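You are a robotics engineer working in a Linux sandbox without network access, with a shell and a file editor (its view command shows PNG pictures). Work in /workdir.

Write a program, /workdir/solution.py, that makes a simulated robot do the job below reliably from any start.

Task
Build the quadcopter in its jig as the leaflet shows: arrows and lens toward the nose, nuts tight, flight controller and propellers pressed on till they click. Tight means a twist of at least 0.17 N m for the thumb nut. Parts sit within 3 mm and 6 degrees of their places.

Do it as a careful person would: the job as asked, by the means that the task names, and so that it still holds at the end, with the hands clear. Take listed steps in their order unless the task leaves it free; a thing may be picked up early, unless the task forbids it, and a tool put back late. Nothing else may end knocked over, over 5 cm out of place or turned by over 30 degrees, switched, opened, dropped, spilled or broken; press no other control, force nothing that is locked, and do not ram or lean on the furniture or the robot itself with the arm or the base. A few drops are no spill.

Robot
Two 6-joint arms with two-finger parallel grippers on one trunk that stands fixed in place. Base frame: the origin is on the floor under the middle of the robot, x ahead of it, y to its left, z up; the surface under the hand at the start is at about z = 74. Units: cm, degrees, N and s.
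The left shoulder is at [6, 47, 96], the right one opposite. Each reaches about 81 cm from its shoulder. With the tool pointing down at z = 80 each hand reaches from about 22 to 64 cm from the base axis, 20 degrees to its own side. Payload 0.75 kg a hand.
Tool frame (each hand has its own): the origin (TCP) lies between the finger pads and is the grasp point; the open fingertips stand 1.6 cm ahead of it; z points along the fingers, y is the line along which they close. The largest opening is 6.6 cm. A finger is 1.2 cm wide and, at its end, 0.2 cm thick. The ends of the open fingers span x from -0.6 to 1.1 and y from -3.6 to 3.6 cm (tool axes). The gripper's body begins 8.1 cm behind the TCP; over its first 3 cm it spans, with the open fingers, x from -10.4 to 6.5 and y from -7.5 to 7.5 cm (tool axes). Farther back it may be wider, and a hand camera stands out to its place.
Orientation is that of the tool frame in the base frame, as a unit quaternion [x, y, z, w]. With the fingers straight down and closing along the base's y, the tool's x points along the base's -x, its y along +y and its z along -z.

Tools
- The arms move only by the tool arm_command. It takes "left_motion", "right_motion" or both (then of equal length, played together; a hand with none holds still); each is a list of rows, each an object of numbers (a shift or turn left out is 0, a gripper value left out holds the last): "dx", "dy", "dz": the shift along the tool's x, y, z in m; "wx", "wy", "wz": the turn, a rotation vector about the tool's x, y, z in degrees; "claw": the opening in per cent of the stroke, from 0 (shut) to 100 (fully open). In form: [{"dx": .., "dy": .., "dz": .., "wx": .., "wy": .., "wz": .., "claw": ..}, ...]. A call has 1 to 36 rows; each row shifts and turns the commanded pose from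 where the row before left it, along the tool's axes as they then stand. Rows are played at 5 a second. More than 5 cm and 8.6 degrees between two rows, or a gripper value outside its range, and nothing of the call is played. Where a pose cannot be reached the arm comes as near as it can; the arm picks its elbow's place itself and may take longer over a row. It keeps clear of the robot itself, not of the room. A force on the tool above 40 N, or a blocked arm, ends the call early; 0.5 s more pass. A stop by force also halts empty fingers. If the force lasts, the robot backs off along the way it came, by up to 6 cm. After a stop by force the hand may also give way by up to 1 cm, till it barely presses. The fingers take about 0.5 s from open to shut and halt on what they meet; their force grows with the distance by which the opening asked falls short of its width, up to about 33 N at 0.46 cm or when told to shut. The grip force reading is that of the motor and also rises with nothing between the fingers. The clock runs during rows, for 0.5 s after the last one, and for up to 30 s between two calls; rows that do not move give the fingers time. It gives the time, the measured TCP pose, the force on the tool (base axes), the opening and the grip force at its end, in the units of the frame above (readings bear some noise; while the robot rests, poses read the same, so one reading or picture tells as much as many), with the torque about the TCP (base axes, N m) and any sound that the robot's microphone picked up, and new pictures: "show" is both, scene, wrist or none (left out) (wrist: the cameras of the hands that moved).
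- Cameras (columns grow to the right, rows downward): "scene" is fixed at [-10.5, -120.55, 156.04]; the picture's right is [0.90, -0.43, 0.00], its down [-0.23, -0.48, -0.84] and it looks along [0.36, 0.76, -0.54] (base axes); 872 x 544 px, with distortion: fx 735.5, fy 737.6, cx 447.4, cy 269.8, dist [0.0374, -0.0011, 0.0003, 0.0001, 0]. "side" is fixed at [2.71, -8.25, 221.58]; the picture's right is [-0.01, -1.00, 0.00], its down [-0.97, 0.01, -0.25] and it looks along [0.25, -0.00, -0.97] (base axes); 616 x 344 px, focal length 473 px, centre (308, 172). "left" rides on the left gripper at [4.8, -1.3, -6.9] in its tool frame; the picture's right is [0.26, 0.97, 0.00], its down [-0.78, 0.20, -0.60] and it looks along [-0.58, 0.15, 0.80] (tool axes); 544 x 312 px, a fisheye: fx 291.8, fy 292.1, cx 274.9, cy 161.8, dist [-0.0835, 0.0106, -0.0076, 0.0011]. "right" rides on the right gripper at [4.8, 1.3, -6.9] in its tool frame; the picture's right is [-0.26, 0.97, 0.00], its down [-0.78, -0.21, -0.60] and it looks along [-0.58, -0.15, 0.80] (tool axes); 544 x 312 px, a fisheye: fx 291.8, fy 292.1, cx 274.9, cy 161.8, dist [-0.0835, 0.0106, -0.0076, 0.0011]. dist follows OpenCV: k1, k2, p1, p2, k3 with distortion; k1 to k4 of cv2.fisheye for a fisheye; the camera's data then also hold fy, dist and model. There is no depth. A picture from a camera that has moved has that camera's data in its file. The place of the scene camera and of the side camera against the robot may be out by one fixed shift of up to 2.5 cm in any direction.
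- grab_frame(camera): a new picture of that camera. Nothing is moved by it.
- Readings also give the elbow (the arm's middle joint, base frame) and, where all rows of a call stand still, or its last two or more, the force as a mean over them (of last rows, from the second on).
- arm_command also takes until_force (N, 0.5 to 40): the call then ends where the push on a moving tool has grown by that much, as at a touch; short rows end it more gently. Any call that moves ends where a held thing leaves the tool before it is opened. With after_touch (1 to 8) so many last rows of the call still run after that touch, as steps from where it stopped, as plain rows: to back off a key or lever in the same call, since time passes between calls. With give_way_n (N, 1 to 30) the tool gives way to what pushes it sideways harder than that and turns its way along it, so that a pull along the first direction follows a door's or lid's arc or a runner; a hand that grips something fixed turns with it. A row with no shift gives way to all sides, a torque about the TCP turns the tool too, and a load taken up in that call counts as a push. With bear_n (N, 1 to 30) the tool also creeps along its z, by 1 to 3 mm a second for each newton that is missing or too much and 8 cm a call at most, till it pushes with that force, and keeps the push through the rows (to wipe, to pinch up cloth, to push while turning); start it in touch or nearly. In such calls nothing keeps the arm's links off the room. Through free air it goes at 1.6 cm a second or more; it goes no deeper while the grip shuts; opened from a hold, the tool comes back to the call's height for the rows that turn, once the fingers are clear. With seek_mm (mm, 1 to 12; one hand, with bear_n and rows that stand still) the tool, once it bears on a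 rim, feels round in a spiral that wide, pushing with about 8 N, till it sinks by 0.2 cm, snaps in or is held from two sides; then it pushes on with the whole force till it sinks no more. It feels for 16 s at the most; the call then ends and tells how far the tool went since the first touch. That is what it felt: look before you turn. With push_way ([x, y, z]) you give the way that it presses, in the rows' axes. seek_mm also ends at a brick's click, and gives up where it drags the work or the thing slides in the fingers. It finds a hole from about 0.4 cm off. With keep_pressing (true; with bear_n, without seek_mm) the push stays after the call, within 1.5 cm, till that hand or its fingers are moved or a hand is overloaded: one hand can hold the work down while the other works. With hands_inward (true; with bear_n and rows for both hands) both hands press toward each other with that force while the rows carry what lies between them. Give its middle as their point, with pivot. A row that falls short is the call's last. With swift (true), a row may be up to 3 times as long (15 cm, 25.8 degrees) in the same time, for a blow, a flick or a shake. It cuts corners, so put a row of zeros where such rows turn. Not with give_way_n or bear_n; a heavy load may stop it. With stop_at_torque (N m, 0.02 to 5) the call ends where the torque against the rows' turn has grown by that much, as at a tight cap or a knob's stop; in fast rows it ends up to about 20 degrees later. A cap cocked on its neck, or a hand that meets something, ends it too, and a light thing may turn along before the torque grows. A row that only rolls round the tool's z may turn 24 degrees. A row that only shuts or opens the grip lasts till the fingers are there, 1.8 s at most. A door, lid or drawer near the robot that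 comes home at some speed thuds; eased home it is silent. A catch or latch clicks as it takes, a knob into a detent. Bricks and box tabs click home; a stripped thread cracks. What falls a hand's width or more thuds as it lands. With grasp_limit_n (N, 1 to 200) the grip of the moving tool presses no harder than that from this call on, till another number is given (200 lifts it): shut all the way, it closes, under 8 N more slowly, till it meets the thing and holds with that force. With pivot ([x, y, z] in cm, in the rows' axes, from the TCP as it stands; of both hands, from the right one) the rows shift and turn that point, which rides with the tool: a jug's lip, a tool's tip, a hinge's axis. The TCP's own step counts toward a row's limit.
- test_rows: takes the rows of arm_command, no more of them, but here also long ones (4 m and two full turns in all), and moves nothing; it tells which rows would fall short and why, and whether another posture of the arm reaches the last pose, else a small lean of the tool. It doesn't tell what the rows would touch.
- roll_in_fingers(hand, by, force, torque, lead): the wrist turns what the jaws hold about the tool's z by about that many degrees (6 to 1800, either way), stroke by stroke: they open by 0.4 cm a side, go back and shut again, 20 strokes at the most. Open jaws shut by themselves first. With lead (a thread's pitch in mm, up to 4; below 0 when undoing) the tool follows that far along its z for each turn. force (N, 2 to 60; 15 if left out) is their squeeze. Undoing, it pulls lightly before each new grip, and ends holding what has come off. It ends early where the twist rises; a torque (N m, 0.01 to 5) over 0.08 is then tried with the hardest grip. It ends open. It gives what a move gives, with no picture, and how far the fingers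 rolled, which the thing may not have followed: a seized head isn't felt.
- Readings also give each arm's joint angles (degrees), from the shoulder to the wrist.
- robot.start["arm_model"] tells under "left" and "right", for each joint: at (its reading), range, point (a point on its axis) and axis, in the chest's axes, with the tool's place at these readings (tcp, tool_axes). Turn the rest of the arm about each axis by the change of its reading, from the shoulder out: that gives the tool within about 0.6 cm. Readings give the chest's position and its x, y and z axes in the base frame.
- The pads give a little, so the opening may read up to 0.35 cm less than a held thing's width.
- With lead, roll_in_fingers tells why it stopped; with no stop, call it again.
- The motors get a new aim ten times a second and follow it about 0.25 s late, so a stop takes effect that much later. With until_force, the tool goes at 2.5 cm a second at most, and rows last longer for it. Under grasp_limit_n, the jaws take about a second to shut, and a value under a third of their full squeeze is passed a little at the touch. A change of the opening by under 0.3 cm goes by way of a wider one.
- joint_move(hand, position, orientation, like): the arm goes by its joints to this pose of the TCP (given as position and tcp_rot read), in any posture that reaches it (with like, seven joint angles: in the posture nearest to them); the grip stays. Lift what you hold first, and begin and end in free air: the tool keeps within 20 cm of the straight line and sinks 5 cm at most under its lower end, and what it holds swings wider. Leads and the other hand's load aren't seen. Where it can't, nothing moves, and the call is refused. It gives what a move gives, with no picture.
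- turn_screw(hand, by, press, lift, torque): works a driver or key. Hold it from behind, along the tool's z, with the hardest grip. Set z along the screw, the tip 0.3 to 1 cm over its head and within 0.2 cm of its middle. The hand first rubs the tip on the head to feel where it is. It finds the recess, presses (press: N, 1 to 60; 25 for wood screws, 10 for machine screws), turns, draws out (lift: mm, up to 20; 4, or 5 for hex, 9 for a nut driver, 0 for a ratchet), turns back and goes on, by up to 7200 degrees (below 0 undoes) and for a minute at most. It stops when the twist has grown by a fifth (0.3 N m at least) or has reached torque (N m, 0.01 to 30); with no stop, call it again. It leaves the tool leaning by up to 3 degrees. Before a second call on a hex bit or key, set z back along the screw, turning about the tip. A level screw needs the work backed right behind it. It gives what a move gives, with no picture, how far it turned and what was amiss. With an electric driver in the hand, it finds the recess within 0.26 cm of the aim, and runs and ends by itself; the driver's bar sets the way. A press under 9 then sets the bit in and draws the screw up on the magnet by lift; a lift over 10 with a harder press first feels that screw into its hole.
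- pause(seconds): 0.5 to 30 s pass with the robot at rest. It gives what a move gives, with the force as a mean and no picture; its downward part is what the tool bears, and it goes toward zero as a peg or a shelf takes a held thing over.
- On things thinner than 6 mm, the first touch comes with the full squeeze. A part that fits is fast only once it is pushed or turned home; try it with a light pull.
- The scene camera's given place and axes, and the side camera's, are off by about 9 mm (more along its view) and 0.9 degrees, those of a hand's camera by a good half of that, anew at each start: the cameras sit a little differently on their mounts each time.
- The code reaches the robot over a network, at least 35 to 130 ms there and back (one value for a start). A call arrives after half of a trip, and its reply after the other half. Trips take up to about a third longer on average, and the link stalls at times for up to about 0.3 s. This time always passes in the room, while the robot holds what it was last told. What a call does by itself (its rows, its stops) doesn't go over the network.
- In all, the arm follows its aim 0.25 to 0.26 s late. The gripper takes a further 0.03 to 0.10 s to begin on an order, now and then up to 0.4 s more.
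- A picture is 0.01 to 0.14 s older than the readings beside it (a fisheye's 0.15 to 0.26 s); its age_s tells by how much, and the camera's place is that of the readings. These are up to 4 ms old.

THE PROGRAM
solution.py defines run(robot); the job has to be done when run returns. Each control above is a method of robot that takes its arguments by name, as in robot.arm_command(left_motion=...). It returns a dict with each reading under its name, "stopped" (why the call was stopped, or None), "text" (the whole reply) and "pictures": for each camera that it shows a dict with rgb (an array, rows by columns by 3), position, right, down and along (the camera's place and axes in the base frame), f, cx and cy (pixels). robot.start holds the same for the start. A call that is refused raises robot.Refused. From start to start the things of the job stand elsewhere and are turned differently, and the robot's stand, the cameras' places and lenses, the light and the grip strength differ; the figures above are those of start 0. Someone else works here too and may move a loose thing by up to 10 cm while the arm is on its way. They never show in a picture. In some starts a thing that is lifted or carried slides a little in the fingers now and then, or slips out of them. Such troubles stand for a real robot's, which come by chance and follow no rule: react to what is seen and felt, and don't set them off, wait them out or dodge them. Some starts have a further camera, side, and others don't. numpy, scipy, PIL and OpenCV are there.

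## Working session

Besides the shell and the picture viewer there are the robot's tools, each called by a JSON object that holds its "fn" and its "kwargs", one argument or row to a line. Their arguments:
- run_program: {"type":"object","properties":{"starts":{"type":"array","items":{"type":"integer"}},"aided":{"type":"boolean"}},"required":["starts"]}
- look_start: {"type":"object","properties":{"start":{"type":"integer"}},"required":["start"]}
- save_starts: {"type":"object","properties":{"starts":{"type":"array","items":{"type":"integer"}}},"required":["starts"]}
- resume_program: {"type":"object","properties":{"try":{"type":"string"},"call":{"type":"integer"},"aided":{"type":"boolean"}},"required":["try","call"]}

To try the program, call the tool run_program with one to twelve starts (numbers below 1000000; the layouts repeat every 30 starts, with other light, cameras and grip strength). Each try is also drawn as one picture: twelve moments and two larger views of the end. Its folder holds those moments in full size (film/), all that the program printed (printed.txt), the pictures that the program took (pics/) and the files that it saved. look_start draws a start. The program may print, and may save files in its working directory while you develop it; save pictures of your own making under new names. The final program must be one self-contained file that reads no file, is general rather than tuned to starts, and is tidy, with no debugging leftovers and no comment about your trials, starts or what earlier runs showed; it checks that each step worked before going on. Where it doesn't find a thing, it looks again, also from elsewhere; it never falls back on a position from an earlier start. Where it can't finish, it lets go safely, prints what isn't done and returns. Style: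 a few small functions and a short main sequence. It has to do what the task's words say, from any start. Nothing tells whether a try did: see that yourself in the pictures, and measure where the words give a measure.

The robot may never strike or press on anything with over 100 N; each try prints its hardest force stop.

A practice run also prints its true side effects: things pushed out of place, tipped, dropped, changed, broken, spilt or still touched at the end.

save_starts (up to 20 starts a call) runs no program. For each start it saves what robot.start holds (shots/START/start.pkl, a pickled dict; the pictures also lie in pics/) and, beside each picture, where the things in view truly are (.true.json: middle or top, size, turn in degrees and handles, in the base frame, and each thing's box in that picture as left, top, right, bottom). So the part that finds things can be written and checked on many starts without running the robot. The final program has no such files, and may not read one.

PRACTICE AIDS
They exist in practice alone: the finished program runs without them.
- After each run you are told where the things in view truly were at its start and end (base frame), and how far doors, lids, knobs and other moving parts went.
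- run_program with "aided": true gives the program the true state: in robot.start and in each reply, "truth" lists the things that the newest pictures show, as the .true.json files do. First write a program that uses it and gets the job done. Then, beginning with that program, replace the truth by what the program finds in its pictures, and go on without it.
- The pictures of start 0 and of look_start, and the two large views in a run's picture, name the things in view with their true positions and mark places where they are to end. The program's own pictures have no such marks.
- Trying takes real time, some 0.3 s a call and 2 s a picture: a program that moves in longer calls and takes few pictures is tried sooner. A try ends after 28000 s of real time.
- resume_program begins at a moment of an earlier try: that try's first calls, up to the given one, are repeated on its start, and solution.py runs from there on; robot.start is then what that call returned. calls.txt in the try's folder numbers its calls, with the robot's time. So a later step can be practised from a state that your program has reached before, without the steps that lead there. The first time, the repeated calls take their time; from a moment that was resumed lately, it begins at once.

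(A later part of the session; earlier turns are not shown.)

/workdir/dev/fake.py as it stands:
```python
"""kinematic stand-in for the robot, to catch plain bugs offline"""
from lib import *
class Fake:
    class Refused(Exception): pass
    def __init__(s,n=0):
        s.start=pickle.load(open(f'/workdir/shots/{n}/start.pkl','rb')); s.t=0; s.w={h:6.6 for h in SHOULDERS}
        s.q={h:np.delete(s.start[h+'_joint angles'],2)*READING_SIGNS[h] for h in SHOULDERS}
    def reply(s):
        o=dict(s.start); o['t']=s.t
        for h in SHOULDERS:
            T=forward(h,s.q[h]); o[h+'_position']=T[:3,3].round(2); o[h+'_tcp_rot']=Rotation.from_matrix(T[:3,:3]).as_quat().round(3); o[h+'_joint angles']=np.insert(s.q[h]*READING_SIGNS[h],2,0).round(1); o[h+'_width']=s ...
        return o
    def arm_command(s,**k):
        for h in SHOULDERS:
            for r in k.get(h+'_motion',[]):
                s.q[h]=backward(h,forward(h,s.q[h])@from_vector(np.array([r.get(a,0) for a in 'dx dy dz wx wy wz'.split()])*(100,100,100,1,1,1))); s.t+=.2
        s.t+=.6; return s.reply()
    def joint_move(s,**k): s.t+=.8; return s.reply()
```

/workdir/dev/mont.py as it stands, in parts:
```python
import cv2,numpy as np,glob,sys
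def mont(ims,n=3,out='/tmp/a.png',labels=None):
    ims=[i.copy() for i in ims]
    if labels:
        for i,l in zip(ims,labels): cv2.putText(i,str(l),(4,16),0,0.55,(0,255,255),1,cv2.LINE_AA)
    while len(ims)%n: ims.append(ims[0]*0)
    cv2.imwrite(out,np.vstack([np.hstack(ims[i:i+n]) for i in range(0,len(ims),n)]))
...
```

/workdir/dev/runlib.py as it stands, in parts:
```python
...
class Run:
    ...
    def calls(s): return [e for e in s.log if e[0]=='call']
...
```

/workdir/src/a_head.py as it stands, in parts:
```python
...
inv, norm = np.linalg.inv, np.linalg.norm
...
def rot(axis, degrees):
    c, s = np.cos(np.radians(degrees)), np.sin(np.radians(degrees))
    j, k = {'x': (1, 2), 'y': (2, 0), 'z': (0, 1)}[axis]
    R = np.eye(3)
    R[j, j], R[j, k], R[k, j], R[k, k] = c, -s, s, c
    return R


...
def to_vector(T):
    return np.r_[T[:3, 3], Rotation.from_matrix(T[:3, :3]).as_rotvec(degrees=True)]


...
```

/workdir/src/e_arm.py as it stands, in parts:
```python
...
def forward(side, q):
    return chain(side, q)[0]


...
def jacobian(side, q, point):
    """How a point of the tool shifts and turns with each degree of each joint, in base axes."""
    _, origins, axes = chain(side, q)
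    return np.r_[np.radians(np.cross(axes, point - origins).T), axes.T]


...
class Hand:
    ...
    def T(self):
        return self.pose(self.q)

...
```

{"fn": "resume_program", "kwargs": {
  "try": "011_start0",
  "call": 137
}}

```text
start 0: the program ran to its end; ended at 379 s after 150 calls; force stops 0; side effects: quad spacer1 is still touched; picture: runs/013_start0/film.png
truly, at the start (base frame, cm): orange motor arm middle [38.1, 34.8, 75.8], turned 149.0 degrees; silver motor arm middle [30.1, 16.3, 76.3], turned 80.0 degrees; orange motor arm middle [36.8, 18.7, 76.3], turned 94.0 degrees; silver motor arm middle [48.6, 27.8, 75.8], turned -101.0 degrees; power board middle [28.4, -36.1, 74.8], turned 180.0 degrees; nose camera middle [64.3, -47.7, 75.4], turned -128.0 degrees; red spacer middle [29.1, -14.6, 75.3], turned 91.0 degrees; red spacer middle [46.9, -24.5, 75.3], turned 97.0 degrees; red spacer middle [61.3, -4.8, 75.3], turned -32.0 degrees; red spacer middle [31.6, -46.4, 75.3], turned 108.0 degrees; top plate middle [47.4, -60.9, 74.7], turned 50.0 degrees; orange propeller middle [65.9, 20.4, 74.9], turned 138.0 degrees; white propeller middle [41.0, -26.8, 74.9], turned -26.0 degrees; orange propeller middle [54.6, -46.6, 74.9], turned 142.0 degrees; white propeller middle [41.7, 4.8, 74.9], turned 90.0 degrees; flight controller middle [33.2, -23.6, 74.6], turned 28.0 degrees
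truly, at the end (base frame, cm): orange motor arm middle [38.1, 34.8, 75.8], turned 149.0 degrees; silver motor arm middle [30.1, 16.3, 76.3], turned 80.0 degrees; orange motor arm middle [36.8, 18.7, 76.3], turned 94.0 degrees; silver motor arm middle [48.6, 27.8, 75.8], turned -101.0 degrees; power board middle [28.4, -36.1, 74.8], turned 180.0 degrees; nose camera middle [64.3, -47.7, 75.4], turned -128.0 degrees; red spacer middle [29.1, -14.6, 75.3], turned 91.0 degrees; red spacer middle [48.3, -10.6, 82.9], turned 97.0 degrees; red spacer middle [61.3, -4.8, 75.3], turned -32.0 degrees; red spacer middle [31.6, -46.4, 75.3], turned 108.0 degrees; top plate middle [47.4, -60.9, 74.7], turned 50.0 degrees; orange propeller middle [65.9, 20.4, 74.9], turned 138.0 degrees; white propeller middle [41.0, -26.8, 74.9], turned -26.0 degrees; orange propeller middle [54.6, -46.6, 74.9], turned 142.0 degrees; white propeller middle [41.7, 4.8, 74.9], turned 90.0 degrees; flight controller middle [33.2, -23.6, 74.6], turned 28.0 degrees
[39.976 50.648 49.72   0.214 79.915 43.073]
[[-6.344 -2.079 -4.003 -2.705 -3.283  0.009]
 [ 7.482 -1.743 -3.356  3.241 -2.749  0.05 ]
 [ 0.    -9.81  -5.097  0.053  0.054 -0.   ]]
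d 1.0 0 mean [ 0.035 -0.075  0.413  0.002 -0.191 -0.166] sd [0.219 0.453 0.757 0.118 0.445 0.275] tip sd mm [1.793 1.39  1.741]
   centre [ 0.006  0.119  0.016  0.008  0.151 -0.004] [0.019 0.117 0.135 0.038 0.181 0.03 ]
   shoulder [-0.002  0.293  0.115  0.017 -0.415 -0.016] [0.02  0.23  0.184 0.042 0.264 0.045]
d 2.0 0 mean [ 0.163  0.091  0.086 -0.02  -0.031 -0.112] sd [0.16  0.384 0.802 0.159 0.344 0.201] tip sd mm [1.639 1.884 1.374]
   centre [-0.012  0.239 -0.148  0.042  0.246 -0.008] [0.012 0.182 0.302 0.048 0.316 0.03 ]
   shoulder [-0.002  0.315  0.064 -0.043 -0.367  0.012] [0.018 0.128 0.112 0.064 0.129 0.027]
d 2.0 1 mean [ 0.179  0.111 -0.292 -0.1    0.164  0.022] sd [0.161 0.373 0.698 0.073 0.32  0.128] tip sd mm [1.765 1.379 1.562]
   centre [-0.011  0.134 -0.079  0.024  0.257  0.006] [0.009 0.139 0.3   0.031 0.259 0.019]
   shoulder [-0.003  0.276  0.008 -0.027 -0.409 -0.012] [0.011 0.158 0.085 0.055 0.163 0.014]
d 4.0 0 mean [ 0.324 -0.062  0.227 -0.081  0.001  0.187] sd [0.167 0.566 1.038 0.104 0.547 0.242] tip sd mm [1.403 1.925 1.686]
   centre [-0.001  0.171 -0.011  0.017  0.203  0.01 ] [0.016 0.178 0.299 0.045 0.397 0.025]
   shoulder [ 0.002  0.322  0.03  -0.032 -0.314 -0.003] [0.015 0.212 0.105 0.068 0.226 0.03 ]
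```

```bash
cd /workdir; cat > /tmp/t.py <<'EOF'
import sys; sys.path.insert(0,'/workdir/dev')
from runlib import *
r=Run('013'); P=[e for e in r.log if e[0]=='play']; C={e[1]:e for e in r.calls()}
np.set_printoptions(precision=2)
for e in P[:8]+P[40:64]:
    m=e[3]; c=C[e[1]]; rows=c[3]['right_motion']
    A=forward('right',m['aim']); T=forward('right',m['raw']); d=rot('z',-40)@(T[:3,3]-A[:3,3])*10; w=rot('z',-40)@to_vector(T@inv(A))[3:]
    print(e[1],len(rows),'t%.1f'%c[4]['t'],'daim',m['aim']-m['aim0'],'draw',m['raw']-m['raw0'],'raw-aim',m['raw']-m['aim'],d.round(1),w.round(1))
print(C[P[41][1]][3], C[P[41][1]][4]['text'])
EOF
python3 /tmp/t.py
```

```text
138 3 t217.5 daim [-0.99 -3.2  -3.17 -1.27  0.93 -1.28] draw [-1.22 -1.02 -3.55 -0.89  1.87 -0.98] raw-aim [-0.06  2.46  0.46  0.25  0.59  0.03] [ -7.4   0.5 -27.3] [ 0.4  3.5 -0.1]
139 2 t218.4 daim [1.54 2.74 1.76 1.2  1.24 1.44] draw [1.45 0.12 2.84 0.79 0.01 1.18] raw-aim [-0.15 -0.16  1.54 -0.15 -0.65 -0.23] [-4.3 -2.  -6.3] [-0.1  0.7  0.1]
140 2 t219.4 daim [-0.15 -0.87  0.97 -0.15 -0.65 -0.23] draw [-0.02  0.04  0.1   0.04  0.15 -0.01] raw-aim [-0.02  0.75  0.67  0.04  0.15 -0.01] [ -4.9   0.  -10.7] [ 0.1  1.6 -0. ]
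141 1 t220.2 daim [0.  0.7 0.  0.  0.  0. ] draw [ 0.01  0.    0.5  -0.04 -0.81 -0.01] raw-aim [-0.01  0.05  1.16 -0.   -0.66 -0.02] [-3.  -0.1 -6.4] [-0.   0.5 -0. ]
142 2 t221.2 daim [-1.4  -2.39 -2.53 -0.68 -0.59 -1.57] draw [-1.59 -0.37 -2.77 -0.58  0.42 -1.73] raw-aim [-0.21  2.07  0.93  0.1   0.35 -0.18] [ -8.1  -1.4 -25.8] [ 0.2  3.3 -0. ]
143 2 t222.2 daim [1.54 2.74 1.76 1.2  1.24 1.44] draw [1.38 0.69 1.5  1.02 0.81 1.14] raw-aim [-0.37  0.02  0.67 -0.08 -0.09 -0.48] [-2.7 -3.8 -3.7] [-0.1  0.6  0.1]
144 2 t223.1 daim [-0.37 -0.68  0.1  -0.08 -0.09 -0.48] draw [-0.03  0.07 -0.05  0.02  0.34 -0.01] raw-aim [-0.03  0.77  0.52  0.02  0.34 -0.01] [ -4.9  -0.1 -10.2] [ 0.   1.6 -0. ]
145 1 t223.9 daim [0.  0.7 0.  0.  0.  0. ] draw [ 0.02  0.12  0.06  0.   -0.55 -0.06] raw-aim [-0.    0.19  0.58  0.02 -0.21 -0.07] [-2.2  0.1 -4.8] [0.  0.6 0. ]
178 3 t255.9 daim [-2.06 -4.84 -1.52 -2.18 -2.57 -1.61] draw [-2.19 -2.5  -1.87 -2.05 -2.37 -1.59] raw-aim [-0.15  3.04 -0.03  0.18  0.25 -0.05] [ -4.3  -0.7 -31. ] [ 0.4  3.2 -0.1]
179 3 t257.1 daim [2.54 3.74 2.76 2.2  2.24 2.44] draw [2.39 1.83 2.1  2.2  2.08 1.89] raw-aim [-0.3   1.13 -0.69  0.19  0.1  -0.61] [ 0.6 -2.4 -7.6] [0.2 0.5 0.3]
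180 2 t258.1 daim [-0.3   0.43 -1.26  0.19  0.1  -0.61] draw [-0.01  0.49 -0.4   0.03  0.37 -0.  ] raw-aim [-0.01  1.2   0.16  0.03  0.37 -0.  ] [ -4.2   0.1 -12.7] [0.1 1.7 0. ]
181 1 t258.8 daim [0.  0.7 0.  0.  0.  0. ] draw [ 0.02  0.2  -0.05 -0.03 -0.38  0.01] raw-aim [ 0.01  0.7   0.11 -0.   -0.01  0.  ] [-1.8  0.1 -7.5] [0.  0.8 0. ]
182 3 t260.0 daim [-2.32 -4.57 -1.4  -2.58 -2.21 -1.73] draw [-2.42 -3.7   0.7  -2.48 -3.16 -1.77] raw-aim [-0.09  1.56  2.21  0.09 -0.96 -0.04] [ -7.3  -0.2 -27.9] [ 0.2  2.8 -0.1]
183 3 t261.2 daim [2.54 3.74 2.76 2.2  2.24 2.44] draw [2.45 2.82 1.26 2.12 2.96 2.02] raw-aim [-0.18  0.64  0.71  0.01 -0.23 -0.46] [-3.6 -1.6 -9.8] [0.  1.1 0.3]
184 2 t262.1 daim [-0.18 -0.07  0.14  0.01 -0.23 -0.46] draw [ 0.    0.03 -0.   -0.    0.17  0.  ] raw-aim [ 0.    0.74  0.57 -0.    0.16  0.  ] [ -4.5   0.1 -10.1] [0.  1.5 0. ]
185 1 t262.9 daim [0.  0.7 0.  0.  0.  0. ] draw [-0.03  0.49  0.02  0.07 -0.34 -0.03] raw-aim [-0.03  0.53  0.58  0.07 -0.17 -0.03] [-3.1 -0.  -8.1] [ 0.1  0.9 -0. ]
186 3 t264.1 daim [-2.27 -4.37 -2.85 -2.08 -2.01 -1.96] draw [-1.97 -1.59 -4.42 -2.2  -0.5  -1.35] raw-aim [ 0.27  3.3  -0.99 -0.05  1.33  0.58] [ -4.6   2.8 -28.7] [ 0.2  3.6 -0.3]
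187 3 t265.2 daim [2.54 3.74 2.76 2.2  2.24 2.44] draw [2.12 1.5  2.77 2.22 1.32 1.76] raw-aim [-0.15  1.06 -0.98 -0.03  0.42 -0.1 ] [ 0.8 -1.6 -5.4] [-0.   0.5 -0. ]
188 2 t266.2 daim [-0.15  0.36 -1.54 -0.03  0.42 -0.1 ] draw [-0.    0.52 -0.87  0.03  0.96  0.01] raw-aim [-0.    1.22 -0.3   0.03  0.96  0.01] [ -4.3   0.1 -10.5] [0.1 1.9 0. ]
189 1 t266.9 daim [0.  0.7 0.  0.  0.  0. ] draw [-0.01  0.43  0.07 -0.   -0.59 -0.02] raw-aim [-0.01  0.95 -0.23  0.02  0.36 -0.01] [-2.1 -0.  -8.2] [0.  1.1 0. ]
190 3 t268.1 daim [-2.19 -4.99 -1.12 -2.14 -2.69 -2.43] draw [-1.98 -3.28 -0.54 -1.96 -2.75 -2.1 ] raw-aim [0.19 2.66 0.35 0.21 0.31 0.33] [ -5.4   3.  -29.2] [ 0.4  3.3 -0.1]
191 3 t269.3 daim [2.54 3.74 2.76 2.2  2.24 2.44] draw [2.39 2.03 2.29 1.89 1.95 1.8 ] raw-aim [ 0.05  0.96 -0.13 -0.1   0.02 -0.31] [-1.3  0.1 -8.7] [-0.1  0.8  0.4]
192 2 t270.2 daim [ 0.05  0.25 -0.69 -0.1   0.02 -0.31] draw [-0.01  0.34 -0.03  0.03  0.17 -0.01] raw-aim [-0.01  1.04  0.53  0.03  0.17 -0.01] [ -5.    0.1 -12.9] [0.  1.7 0. ]
193 1 t271.0 daim [0.  0.7 0.  0.  0.  0. ] draw [-0.01  0.32  0.02  0.01 -0.5   0.04] raw-aim [-0.02  0.66  0.55  0.04 -0.33  0.03] [-2.7 -0.  -9.3] [ 0.   0.9 -0.1]
194 3 t272.2 daim [-2.8  -4.58 -2.09 -1.92 -2.42 -2.15] draw [-2.65 -3.2  -1.12 -1.96 -2.48 -2.18] raw-aim [ 0.13  2.04  1.51  0.01 -0.38  0.  ] [ -7.    1.8 -29.2] [0.2 3.2 0.1]
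195 3 t273.4 daim [2.54 3.74 2.76 2.2  2.24 2.44] draw [2.67 2.07 1.59 2.13 2.59 2.5 ] raw-aim [ 0.27  0.38  0.35 -0.06 -0.03  0.06] [-2.2  2.4 -5.5] [-0.1  0.7  0.2]
196 2 t274.3 daim [ 0.27 -0.33 -0.22 -0.06 -0.03  0.06] draw [0.   0.08 0.01 0.03 0.41 0.  ] raw-aim [0.   0.79 0.57 0.03 0.4  0.  ] [ -5.4   0.2 -10.6] [0.  1.8 0. ]
197 1 t275.1 daim [0.  0.7 0.  0.  0.  0. ] draw [-0.01  0.17  0.   -0.02 -0.52  0.05] raw-aim [-0.01  0.25  0.58  0.01 -0.11  0.05] [-2.7 -0.  -5.4] [ 0.   0.7 -0.1]
198 3 t276.2 daim [-2.6  -4.02 -2.82 -2.17 -1.86 -2.41] draw [-2.7  -3.29 -0.63 -1.93 -2.53 -2.26] raw-aim [-0.1   0.98  2.77  0.25 -0.78  0.2 ] [ -9.4   0.3 -25.2] [ 0.4  3.  -0.3]
199 3 t277.4 daim [2.54 3.74 2.76 2.2  2.24 2.44] draw [2.4  2.88 1.28 1.86 2.67 1.91] raw-aim [-0.24  0.12  1.29 -0.09 -0.35 -0.33] [-4.8 -2.6 -7.8] [-0.1  1.   0.1]
200 2 t278.4 daim [-0.24 -0.58  0.72 -0.09 -0.35 -0.33] draw [-0.02  0.14 -0.05  0.18 -0.02 -0.08] raw-aim [-0.02  0.85  0.51  0.18 -0.02 -0.08] [ -3.8   0.5 -10.9] [0.2 1.3 0. ]
201 1 t279.1 daim [0.  0.7 0.  0.  0.  0. ] draw [ 0.01  0.12  0.14 -0.13 -0.21  0.01] raw-aim [-0.01  0.27  0.65  0.05 -0.23 -0.07] [-2.7  0.1 -5.9] [0.1 0.7 0. ]
{'right_motion': [{'dx': 0.0226196, 'dy': 0.0009221, 'dz': 0.0251698, 'wx': 2.2047084, 'wy': 3.9879634, 'wz': 0.2375049}, {'dx': 0.021654, 'dy': 0.0003137, 'dz': 0.0253075, 'wx': 2.3769344, 'wy': 3.8822535, 'wz': 0.2710322}, {'dx': -0.0, 'dy': -0.0, 'dz': -0.0, 'wx': -0.0, 'wy': 0.0, 'wz': -0.0}]} t: 257.1
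left_position: [32.69, 65.4, 104.76]
left_tcp_rot: [-0.298, 0.947, 0.027, 0.12]
left_contact_force: [0.4, 0.0, 0.5]
left_wrist_torque: [0.0, -0.01, 0.01]
left_width: 6.6
left_grasp_force: 0.0
left_joint angles: [-35.3, -15.6, 0.0, 110.1, 1.3, 71.5, -0.6]
left_elbow: [4.1, 45.59, 126.49]
right_position: [49.18, -10.63, 84.94]
right_tcp_rot: [0.061, 0.998, 0.016, -0.019]
right_contact_force: [2.2, 2.2, 2.4]
right_wrist_torque: [-0.09, -0.02, 0.07]
right_width: 1.17
right_grasp_force: 33.0
right_joint angles: [39.1, 51.0, 0.0, 49.3, 2.9, 80.1, 45.6]
right_elbow: [26.99, -29.91, 110.28]
right joints allow a turn about the tool's z of: [130.0, -220.0]
chest position: [0.0, 0.01, 96.0]
chest axes: [[1.0, 0.0, 0.0], [0.0, 1.0, 0.0], [0.0, 0.0, 1.0]]
```

```bash
cd /workdir; cat > /tmp/t.py <<'EOF'
import sys; sys.path.insert(0,'/workdir/dev')
from runlib import *
r=Run('013'); P=[e for e in r.log if e[0]=='play']; C={e[1]:e for e in r.calls()}
np.set_printoptions(precision=2)
X=[];Y=[]
for e in P:
    m=e[3]; o=C[e[1]][4]; J=jacobian('right',m['raw'],forward('right',m['raw'])[:3,3]); J[:3]*=0.01*180/np.pi
    tau=J.T@np.r_[o['right_contact_force'],o['right_wrist_torque']]; X.append(m['raw']-m['aim']); Y.append(tau)
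X=np.array(X);Y=np.array(Y)
for k in range(4):
    print('phase',k)
    for i in range(40+k,80,4): print('  ',X[i],Y[i])
import matplotlib; matplotlib.use('Agg'); import matplotlib.pyplot as plt
f,ax=plt.subplots(2,3,figsize=(14,8))
for j,a in enumerate(ax.flat): a.scatter(X[:80,j],Y[:80,j],c=np.arange(80)%4,cmap='jet'); a.grid()
plt.savefig('/tmp/a.png',dpi=80)
EOF
python3 /tmp/t.py
```

```text
phase 0
   [-0.15  3.04 -0.03  0.18  0.25 -0.05] [-0.13  1.39 -0.13  0.01 -0.83  0.08]
   [-0.09  1.56  2.21  0.09 -0.96 -0.04] [-0.28  0.4  -1.82 -0.05 -2.03  0.01]
   [ 0.27  3.3  -0.99 -0.05  1.33  0.58] [0.22 1.65 0.99 0.18 0.17 0.05]
   [0.19 2.66 0.35 0.21 0.31 0.33] [ 0.09  1.72  0.77  0.09 -0.09  0.03]
   [ 0.13  2.04  1.51  0.01 -0.38  0.  ] [-0.    0.63 -0.88  0.05 -1.2   0.06]
   [-0.1   0.98  2.77  0.25 -0.78  0.2 ] [0.02 1.64 1.02 0.04 0.16 0.09]
   [-0.01  2.29  0.98  0.01  0.21  0.25] [-0.3   1.92  1.27 -0.    0.31  0.09]
   [0.09 2.47 0.52 0.2  0.71 0.3 ] [0.03 1.76 1.1  0.12 0.17 0.08]
   [-0.29  2.58  0.55  0.27  0.34 -0.13] [ 0.3   1.2   0.23  0.15 -0.37  0.07]
   [0.2  2.38 0.82 0.06 0.24 0.5 ] [-0.4   2.54  1.28 -0.08 -0.01 -0.  ]
phase 1
   [-0.3   1.13 -0.69  0.19  0.1  -0.61] [ 0.22 -1.66 -1.45 -0.   -0.57 -0.07]
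   [-0.18  0.64  0.71  0.01 -0.23 -0.46] [ 0.14 -1.61 -1.27  0.01 -0.4  -0.07]
   [-0.15  1.06 -0.98 -0.03  0.42 -0.1 ] [ 0.02 -1.59 -1.15 -0.06 -0.36 -0.07]
   [ 0.05  0.96 -0.13 -0.1   0.02 -0.31] [ 0.53 -0.81 -0.14  0.08  0.28 -0.07]
   [ 0.27  0.38  0.35 -0.06 -0.03  0.06] [ 0.45 -0.49  0.23  0.06  0.47 -0.04]
   [-0.24  0.12  1.29 -0.09 -0.35 -0.33] [ 0.38 -0.36  0.75  0.09  0.91 -0.01]
   [-0.2  -0.07  1.63 -0.32 -0.85 -0.48] [-0.16 -1.34 -1.08 -0.1  -0.33 -0.06]
   [ 0.01  0.92 -0.29 -0.39 -0.05 -0.18] [-0.08 -1.86 -1.38 -0.1  -0.4  -0.06]
   [-0.17  0.63 -0.02 -0.25  0.04 -0.57] [-0.3  -1.2  -1.08 -0.22 -0.48 -0.11]
   [-0.15  0.45  0.83 -0.16 -0.58 -0.36] [-1.1  -1.64 -1.34 -0.42 -0.45 -0.01]
phase 2
   [-0.01  1.2   0.16  0.03  0.37 -0.  ] [ 0.13  1.68  3.69 -0.    2.88  0.01]
   [ 0.    0.74  0.57 -0.    0.16  0.  ] [ 0.12  0.34  1.78  0.02  1.62 -0.03]
   [-0.    1.22 -0.3   0.03  0.96  0.01] [-0.01  1.62  3.61 -0.05  2.82 -0.  ]
   [-0.01  1.04  0.53  0.03  0.17 -0.01] [-0.46  1.43  3.23 -0.28  2.48 -0.05]
   [0.   0.79 0.57 0.03 0.4  0.  ] [-0.14  0.6   1.85 -0.07  1.52 -0.04]
   [-0.02  0.85  0.51  0.18 -0.02 -0.08] [ 0.07 -1.35 -1.6   0.07 -0.85  0.06]
   [-0.03  0.79  0.83  0.03 -0.24 -0.02] [ 0.44 -1.05 -1.18  0.2  -0.63  0.03]
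   [-0.04  1.12  0.2   0.02  0.4  -0.02] [ 0.41  1.4   3.55  0.1   2.85 -0.04]
   [-0.01  0.96  0.5   0.04  0.31  0.05] [0.25 1.49 3.42 0.07 2.65 0.02]
   [-0.01  0.73  0.6   0.04 -0.07 -0.01] [-0.31 -1.07 -0.25 -0.06  0.34 -0.03]
phase 3
   [ 0.01  0.7   0.11 -0.   -0.01  0.  ] [-0.08 -1.32 -0.79 -0.03 -0.07  0.03]
   [-0.03  0.53  0.58  0.07 -0.17 -0.03] [-0.32  0.43  1.69 -0.18  1.46  0.  ]
   [-0.01  0.95 -0.23  0.02  0.36 -0.01] [ 0.41 -0.26  1.01  0.19  1.15  0.02]
   [-0.02  0.66  0.55  0.04 -0.33  0.03] [-0.14 -0.6  -0.19 -0.02  0.17 -0.04]
   [-0.01  0.25  0.58  0.01 -0.11  0.05] [-0.06 -1.37 -1.06 -0.01 -0.3  -0.01]
   [-0.01  0.27  0.65  0.05 -0.23 -0.07] [ 0.14 -0.91 -0.37  0.1   0.1   0.03]
   [-0.02  0.39  1.2  -0.11 -0.52 -0.01] [ 0.21  0.37  1.77  0.09  1.54 -0.04]
   [-0.    0.79  0.19 -0.01  0.18 -0.  ] [ 0.21 -0.19  0.94  0.08  1.08 -0.01]
   [-0.03  0.76  0.54 -0.01 -0.09  0.03] [0.32 0.29 1.74 0.14 1.61 0.07]
   [-0.03  0.28  0.65 -0.09 -0.3   0.05] [ 0.1  -1.54 -1.05  0.1  -0.19  0.01]Traceback (most recent call last):
  File "/tmp/t.py", line 13, in <module>
    import matplotlib; matplotlib.use('Agg'); import matplotlib.pyplot as plt
    ^^^^^^^^^^^^^^^^^
ModuleNotFoundError: No module named 'matplotlib'
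```

```bash
cd /workdir && ls -la . src dev runs | head -100 && wc -l src/*.py dev/*.py
```

```text
.:
total 120
drwxr-xr-x  8 agent agent  4096 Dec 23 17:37 .
drwxr-xr-x 22 root  root   4096 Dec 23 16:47 ..
drwxr-xr-x  2 agent agent  4096 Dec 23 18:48 dev
drwxr-xr-x  2 agent agent  4096 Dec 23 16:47 pics
drwxr-xr-x 22 agent agent  4096 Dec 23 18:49 runs
drwxr-xr-x 32 agent agent  4096 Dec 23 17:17 shots
-rw-r--r--  1 agent agent 86841 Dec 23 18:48 solution.py
drwxr-xr-x  2 agent agent  4096 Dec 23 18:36 src
drwxr-xr-x  3 agent agent  4096 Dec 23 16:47 start0

dev:
total 104
drwxr-xr-x 2 agent agent 4096 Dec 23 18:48 .
drwxr-xr-x 8 agent agent 4096 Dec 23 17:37 ..
-rw-r--r-- 1 agent agent  991 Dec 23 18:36 build.py
-rw-r--r-- 1 agent agent 1347 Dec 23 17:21 cam.py
-rw-r--r-- 1 agent agent 1028 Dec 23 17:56 fake.py
-rw-r--r-- 1 agent agent 1309 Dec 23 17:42 fing.py
-rw-r--r-- 1 agent agent 1652 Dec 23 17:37 fitjig.py
-rw-r--r-- 1 agent agent 2195 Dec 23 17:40 fitparts.py
-rw-r--r-- 1 agent agent  635 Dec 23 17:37 hid.py
-rw-r--r-- 1 agent agent 3326 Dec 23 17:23 kin.py
-rw-r--r-- 1 agent agent 2914 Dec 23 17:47 lib.py
-rw-r--r-- 1 agent agent  903 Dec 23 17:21 mont.py
-rw-r--r-- 1 agent agent 2648 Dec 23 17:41 parts_par.py
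-rw-r--r-- 1 agent agent 2306 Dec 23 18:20 runlib.py
-rw-r--r-- 1 agent agent 1044 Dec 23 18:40 show.py
-rw-r--r-- 1 agent agent  339 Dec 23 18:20 sub.py
-rw-r--r-- 1 agent agent 1261 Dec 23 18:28 t_find.py
-rw-r--r-- 1 agent agent  921 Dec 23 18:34 t_plan.py
-rw-r--r-- 1 agent agent  297 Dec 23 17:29 v5.py
-rw-r--r-- 1 agent agent 2606 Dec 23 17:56 x_data.py
-rw-r--r-- 1 agent agent 1096 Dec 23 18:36 x_e1.py
-rw-r--r-- 1 agent agent  874 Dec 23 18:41 x_e2.py
-rw-r--r-- 1 agent agent 1415 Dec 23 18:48 x_e3.py
-rw-r--r-- 1 agent agent 1212 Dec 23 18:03 x_fric.py
-rw-r--r-- 1 agent agent 4067 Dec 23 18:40 x_log.py
-rw-r--r-- 1 agent agent  471 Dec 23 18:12 x_survey.py

runs:
total 88
drwxr-xr-x 22 agent agent 4096 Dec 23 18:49 .
drwxr-xr-x  8 agent agent 4096 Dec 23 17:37 ..
drwxr-xr-x  4 agent agent 4096 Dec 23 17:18 003_start0
drwxr-xr-x  4 agent agent 4096 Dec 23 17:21 004_start0
drwxr-xr-x  4 agent agent 4096 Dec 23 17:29 005_start0
drwxr-xr-x  4 agent agent 4096 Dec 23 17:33 006_start0
drwxr-xr-x  4 agent agent 4096 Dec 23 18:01 007_start0
drwxr-xr-x  4 agent agent 4096 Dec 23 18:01 007_start13
drwxr-xr-x  4 agent agent 4096 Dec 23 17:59 007_start2
drwxr-xr-x  4 agent agent 4096 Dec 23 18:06 008_start0
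drwxr-xr-x  4 agent agent 4096 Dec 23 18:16 009_start0
drwxr-xr-x  4 agent agent 4096 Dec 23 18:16 009_start10
drwxr-xr-x  4 agent agent 4096 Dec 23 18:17 009_start17
drwxr-xr-x  4 agent agent 4096 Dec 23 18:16 009_start2
drwxr-xr-x  4 agent agent 4096 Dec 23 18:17 009_start22
drwxr-xr-x  4 agent agent 4096 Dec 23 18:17 009_start25
drwxr-xr-x  4 agent agent 4096 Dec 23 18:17 009_start5
drwxr-xr-x  4 agent agent 4096 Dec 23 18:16 009_start8
drwxr-xr-x  4 agent agent 4096 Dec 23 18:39 010_start0
drwxr-xr-x  4 agent agent 4096 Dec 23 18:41 011_start0
drwxr-xr-x  4 agent agent 4096 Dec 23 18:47 012_start0
drwxr-xr-x  4 agent agent 4096 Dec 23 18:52 013_start0

src:
total 80
drwxr-xr-x 2 agent agent  4096 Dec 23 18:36 .
drwxr-xr-x 8 agent agent  4096 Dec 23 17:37 ..
-rw-r--r-- 1 agent agent  2004 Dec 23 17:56 a_head.py
-rw-r--r-- 1 agent agent  7173 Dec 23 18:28 b_solids.py
-rw-r--r-- 1 agent agent 13480 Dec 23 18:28 c_vision.py
-rw-r--r-- 1 agent agent  7371 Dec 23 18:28 d_map.py
-rw-r--r-- 1 agent agent  8111 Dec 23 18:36 e_arm.py
-rw-r--r-- 1 agent agent  3844 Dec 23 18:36 f_space.py
-rw-r--r-- 1 agent agent  6433 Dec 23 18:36 g_survey.py
-rw-r--r-- 1 agent agent  2826 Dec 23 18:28 h_parts.py
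-rw-r--r-- 1 agent agent  6012 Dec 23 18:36 i_grips.py
-rw-r--r-- 1 agent agent  3112 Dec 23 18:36 j_moves.py
   78 src/a_head.py
  136 src/b_solids.py
  249 src/c_vision.py
  135 src/d_map.py
  175 src/e_arm.py
   75 src/f_space.py
  138 src/g_survey.py
   61 src/h_parts.py
  131 src/i_grips.py
   71 src/j_moves.py
   17 dev/build.py
   29 dev/cam.py
   18 dev/fake.py
   17 dev/fing.py
   22 dev/fitjig.py
   28 dev/fitparts.py
   13 dev/hid.py
   63 dev/kin.py
   45 dev/lib.py
   12 dev/mont.py
   31 dev/parts_par.py
   35 dev/runlib.py
   16 dev/show.py
    9 dev/sub.py
   13 dev/t_find.py
   13 dev/t_plan.py
    8 dev/v5.py
   37 dev/x_data.py
   21 dev/x_e1.py
   17 dev/x_e2.py
   24 dev/x_e3.py
   23 dev/x_fric.py
   75 dev/x_log.py
   13 dev/x_survey.py
 1848 total
```

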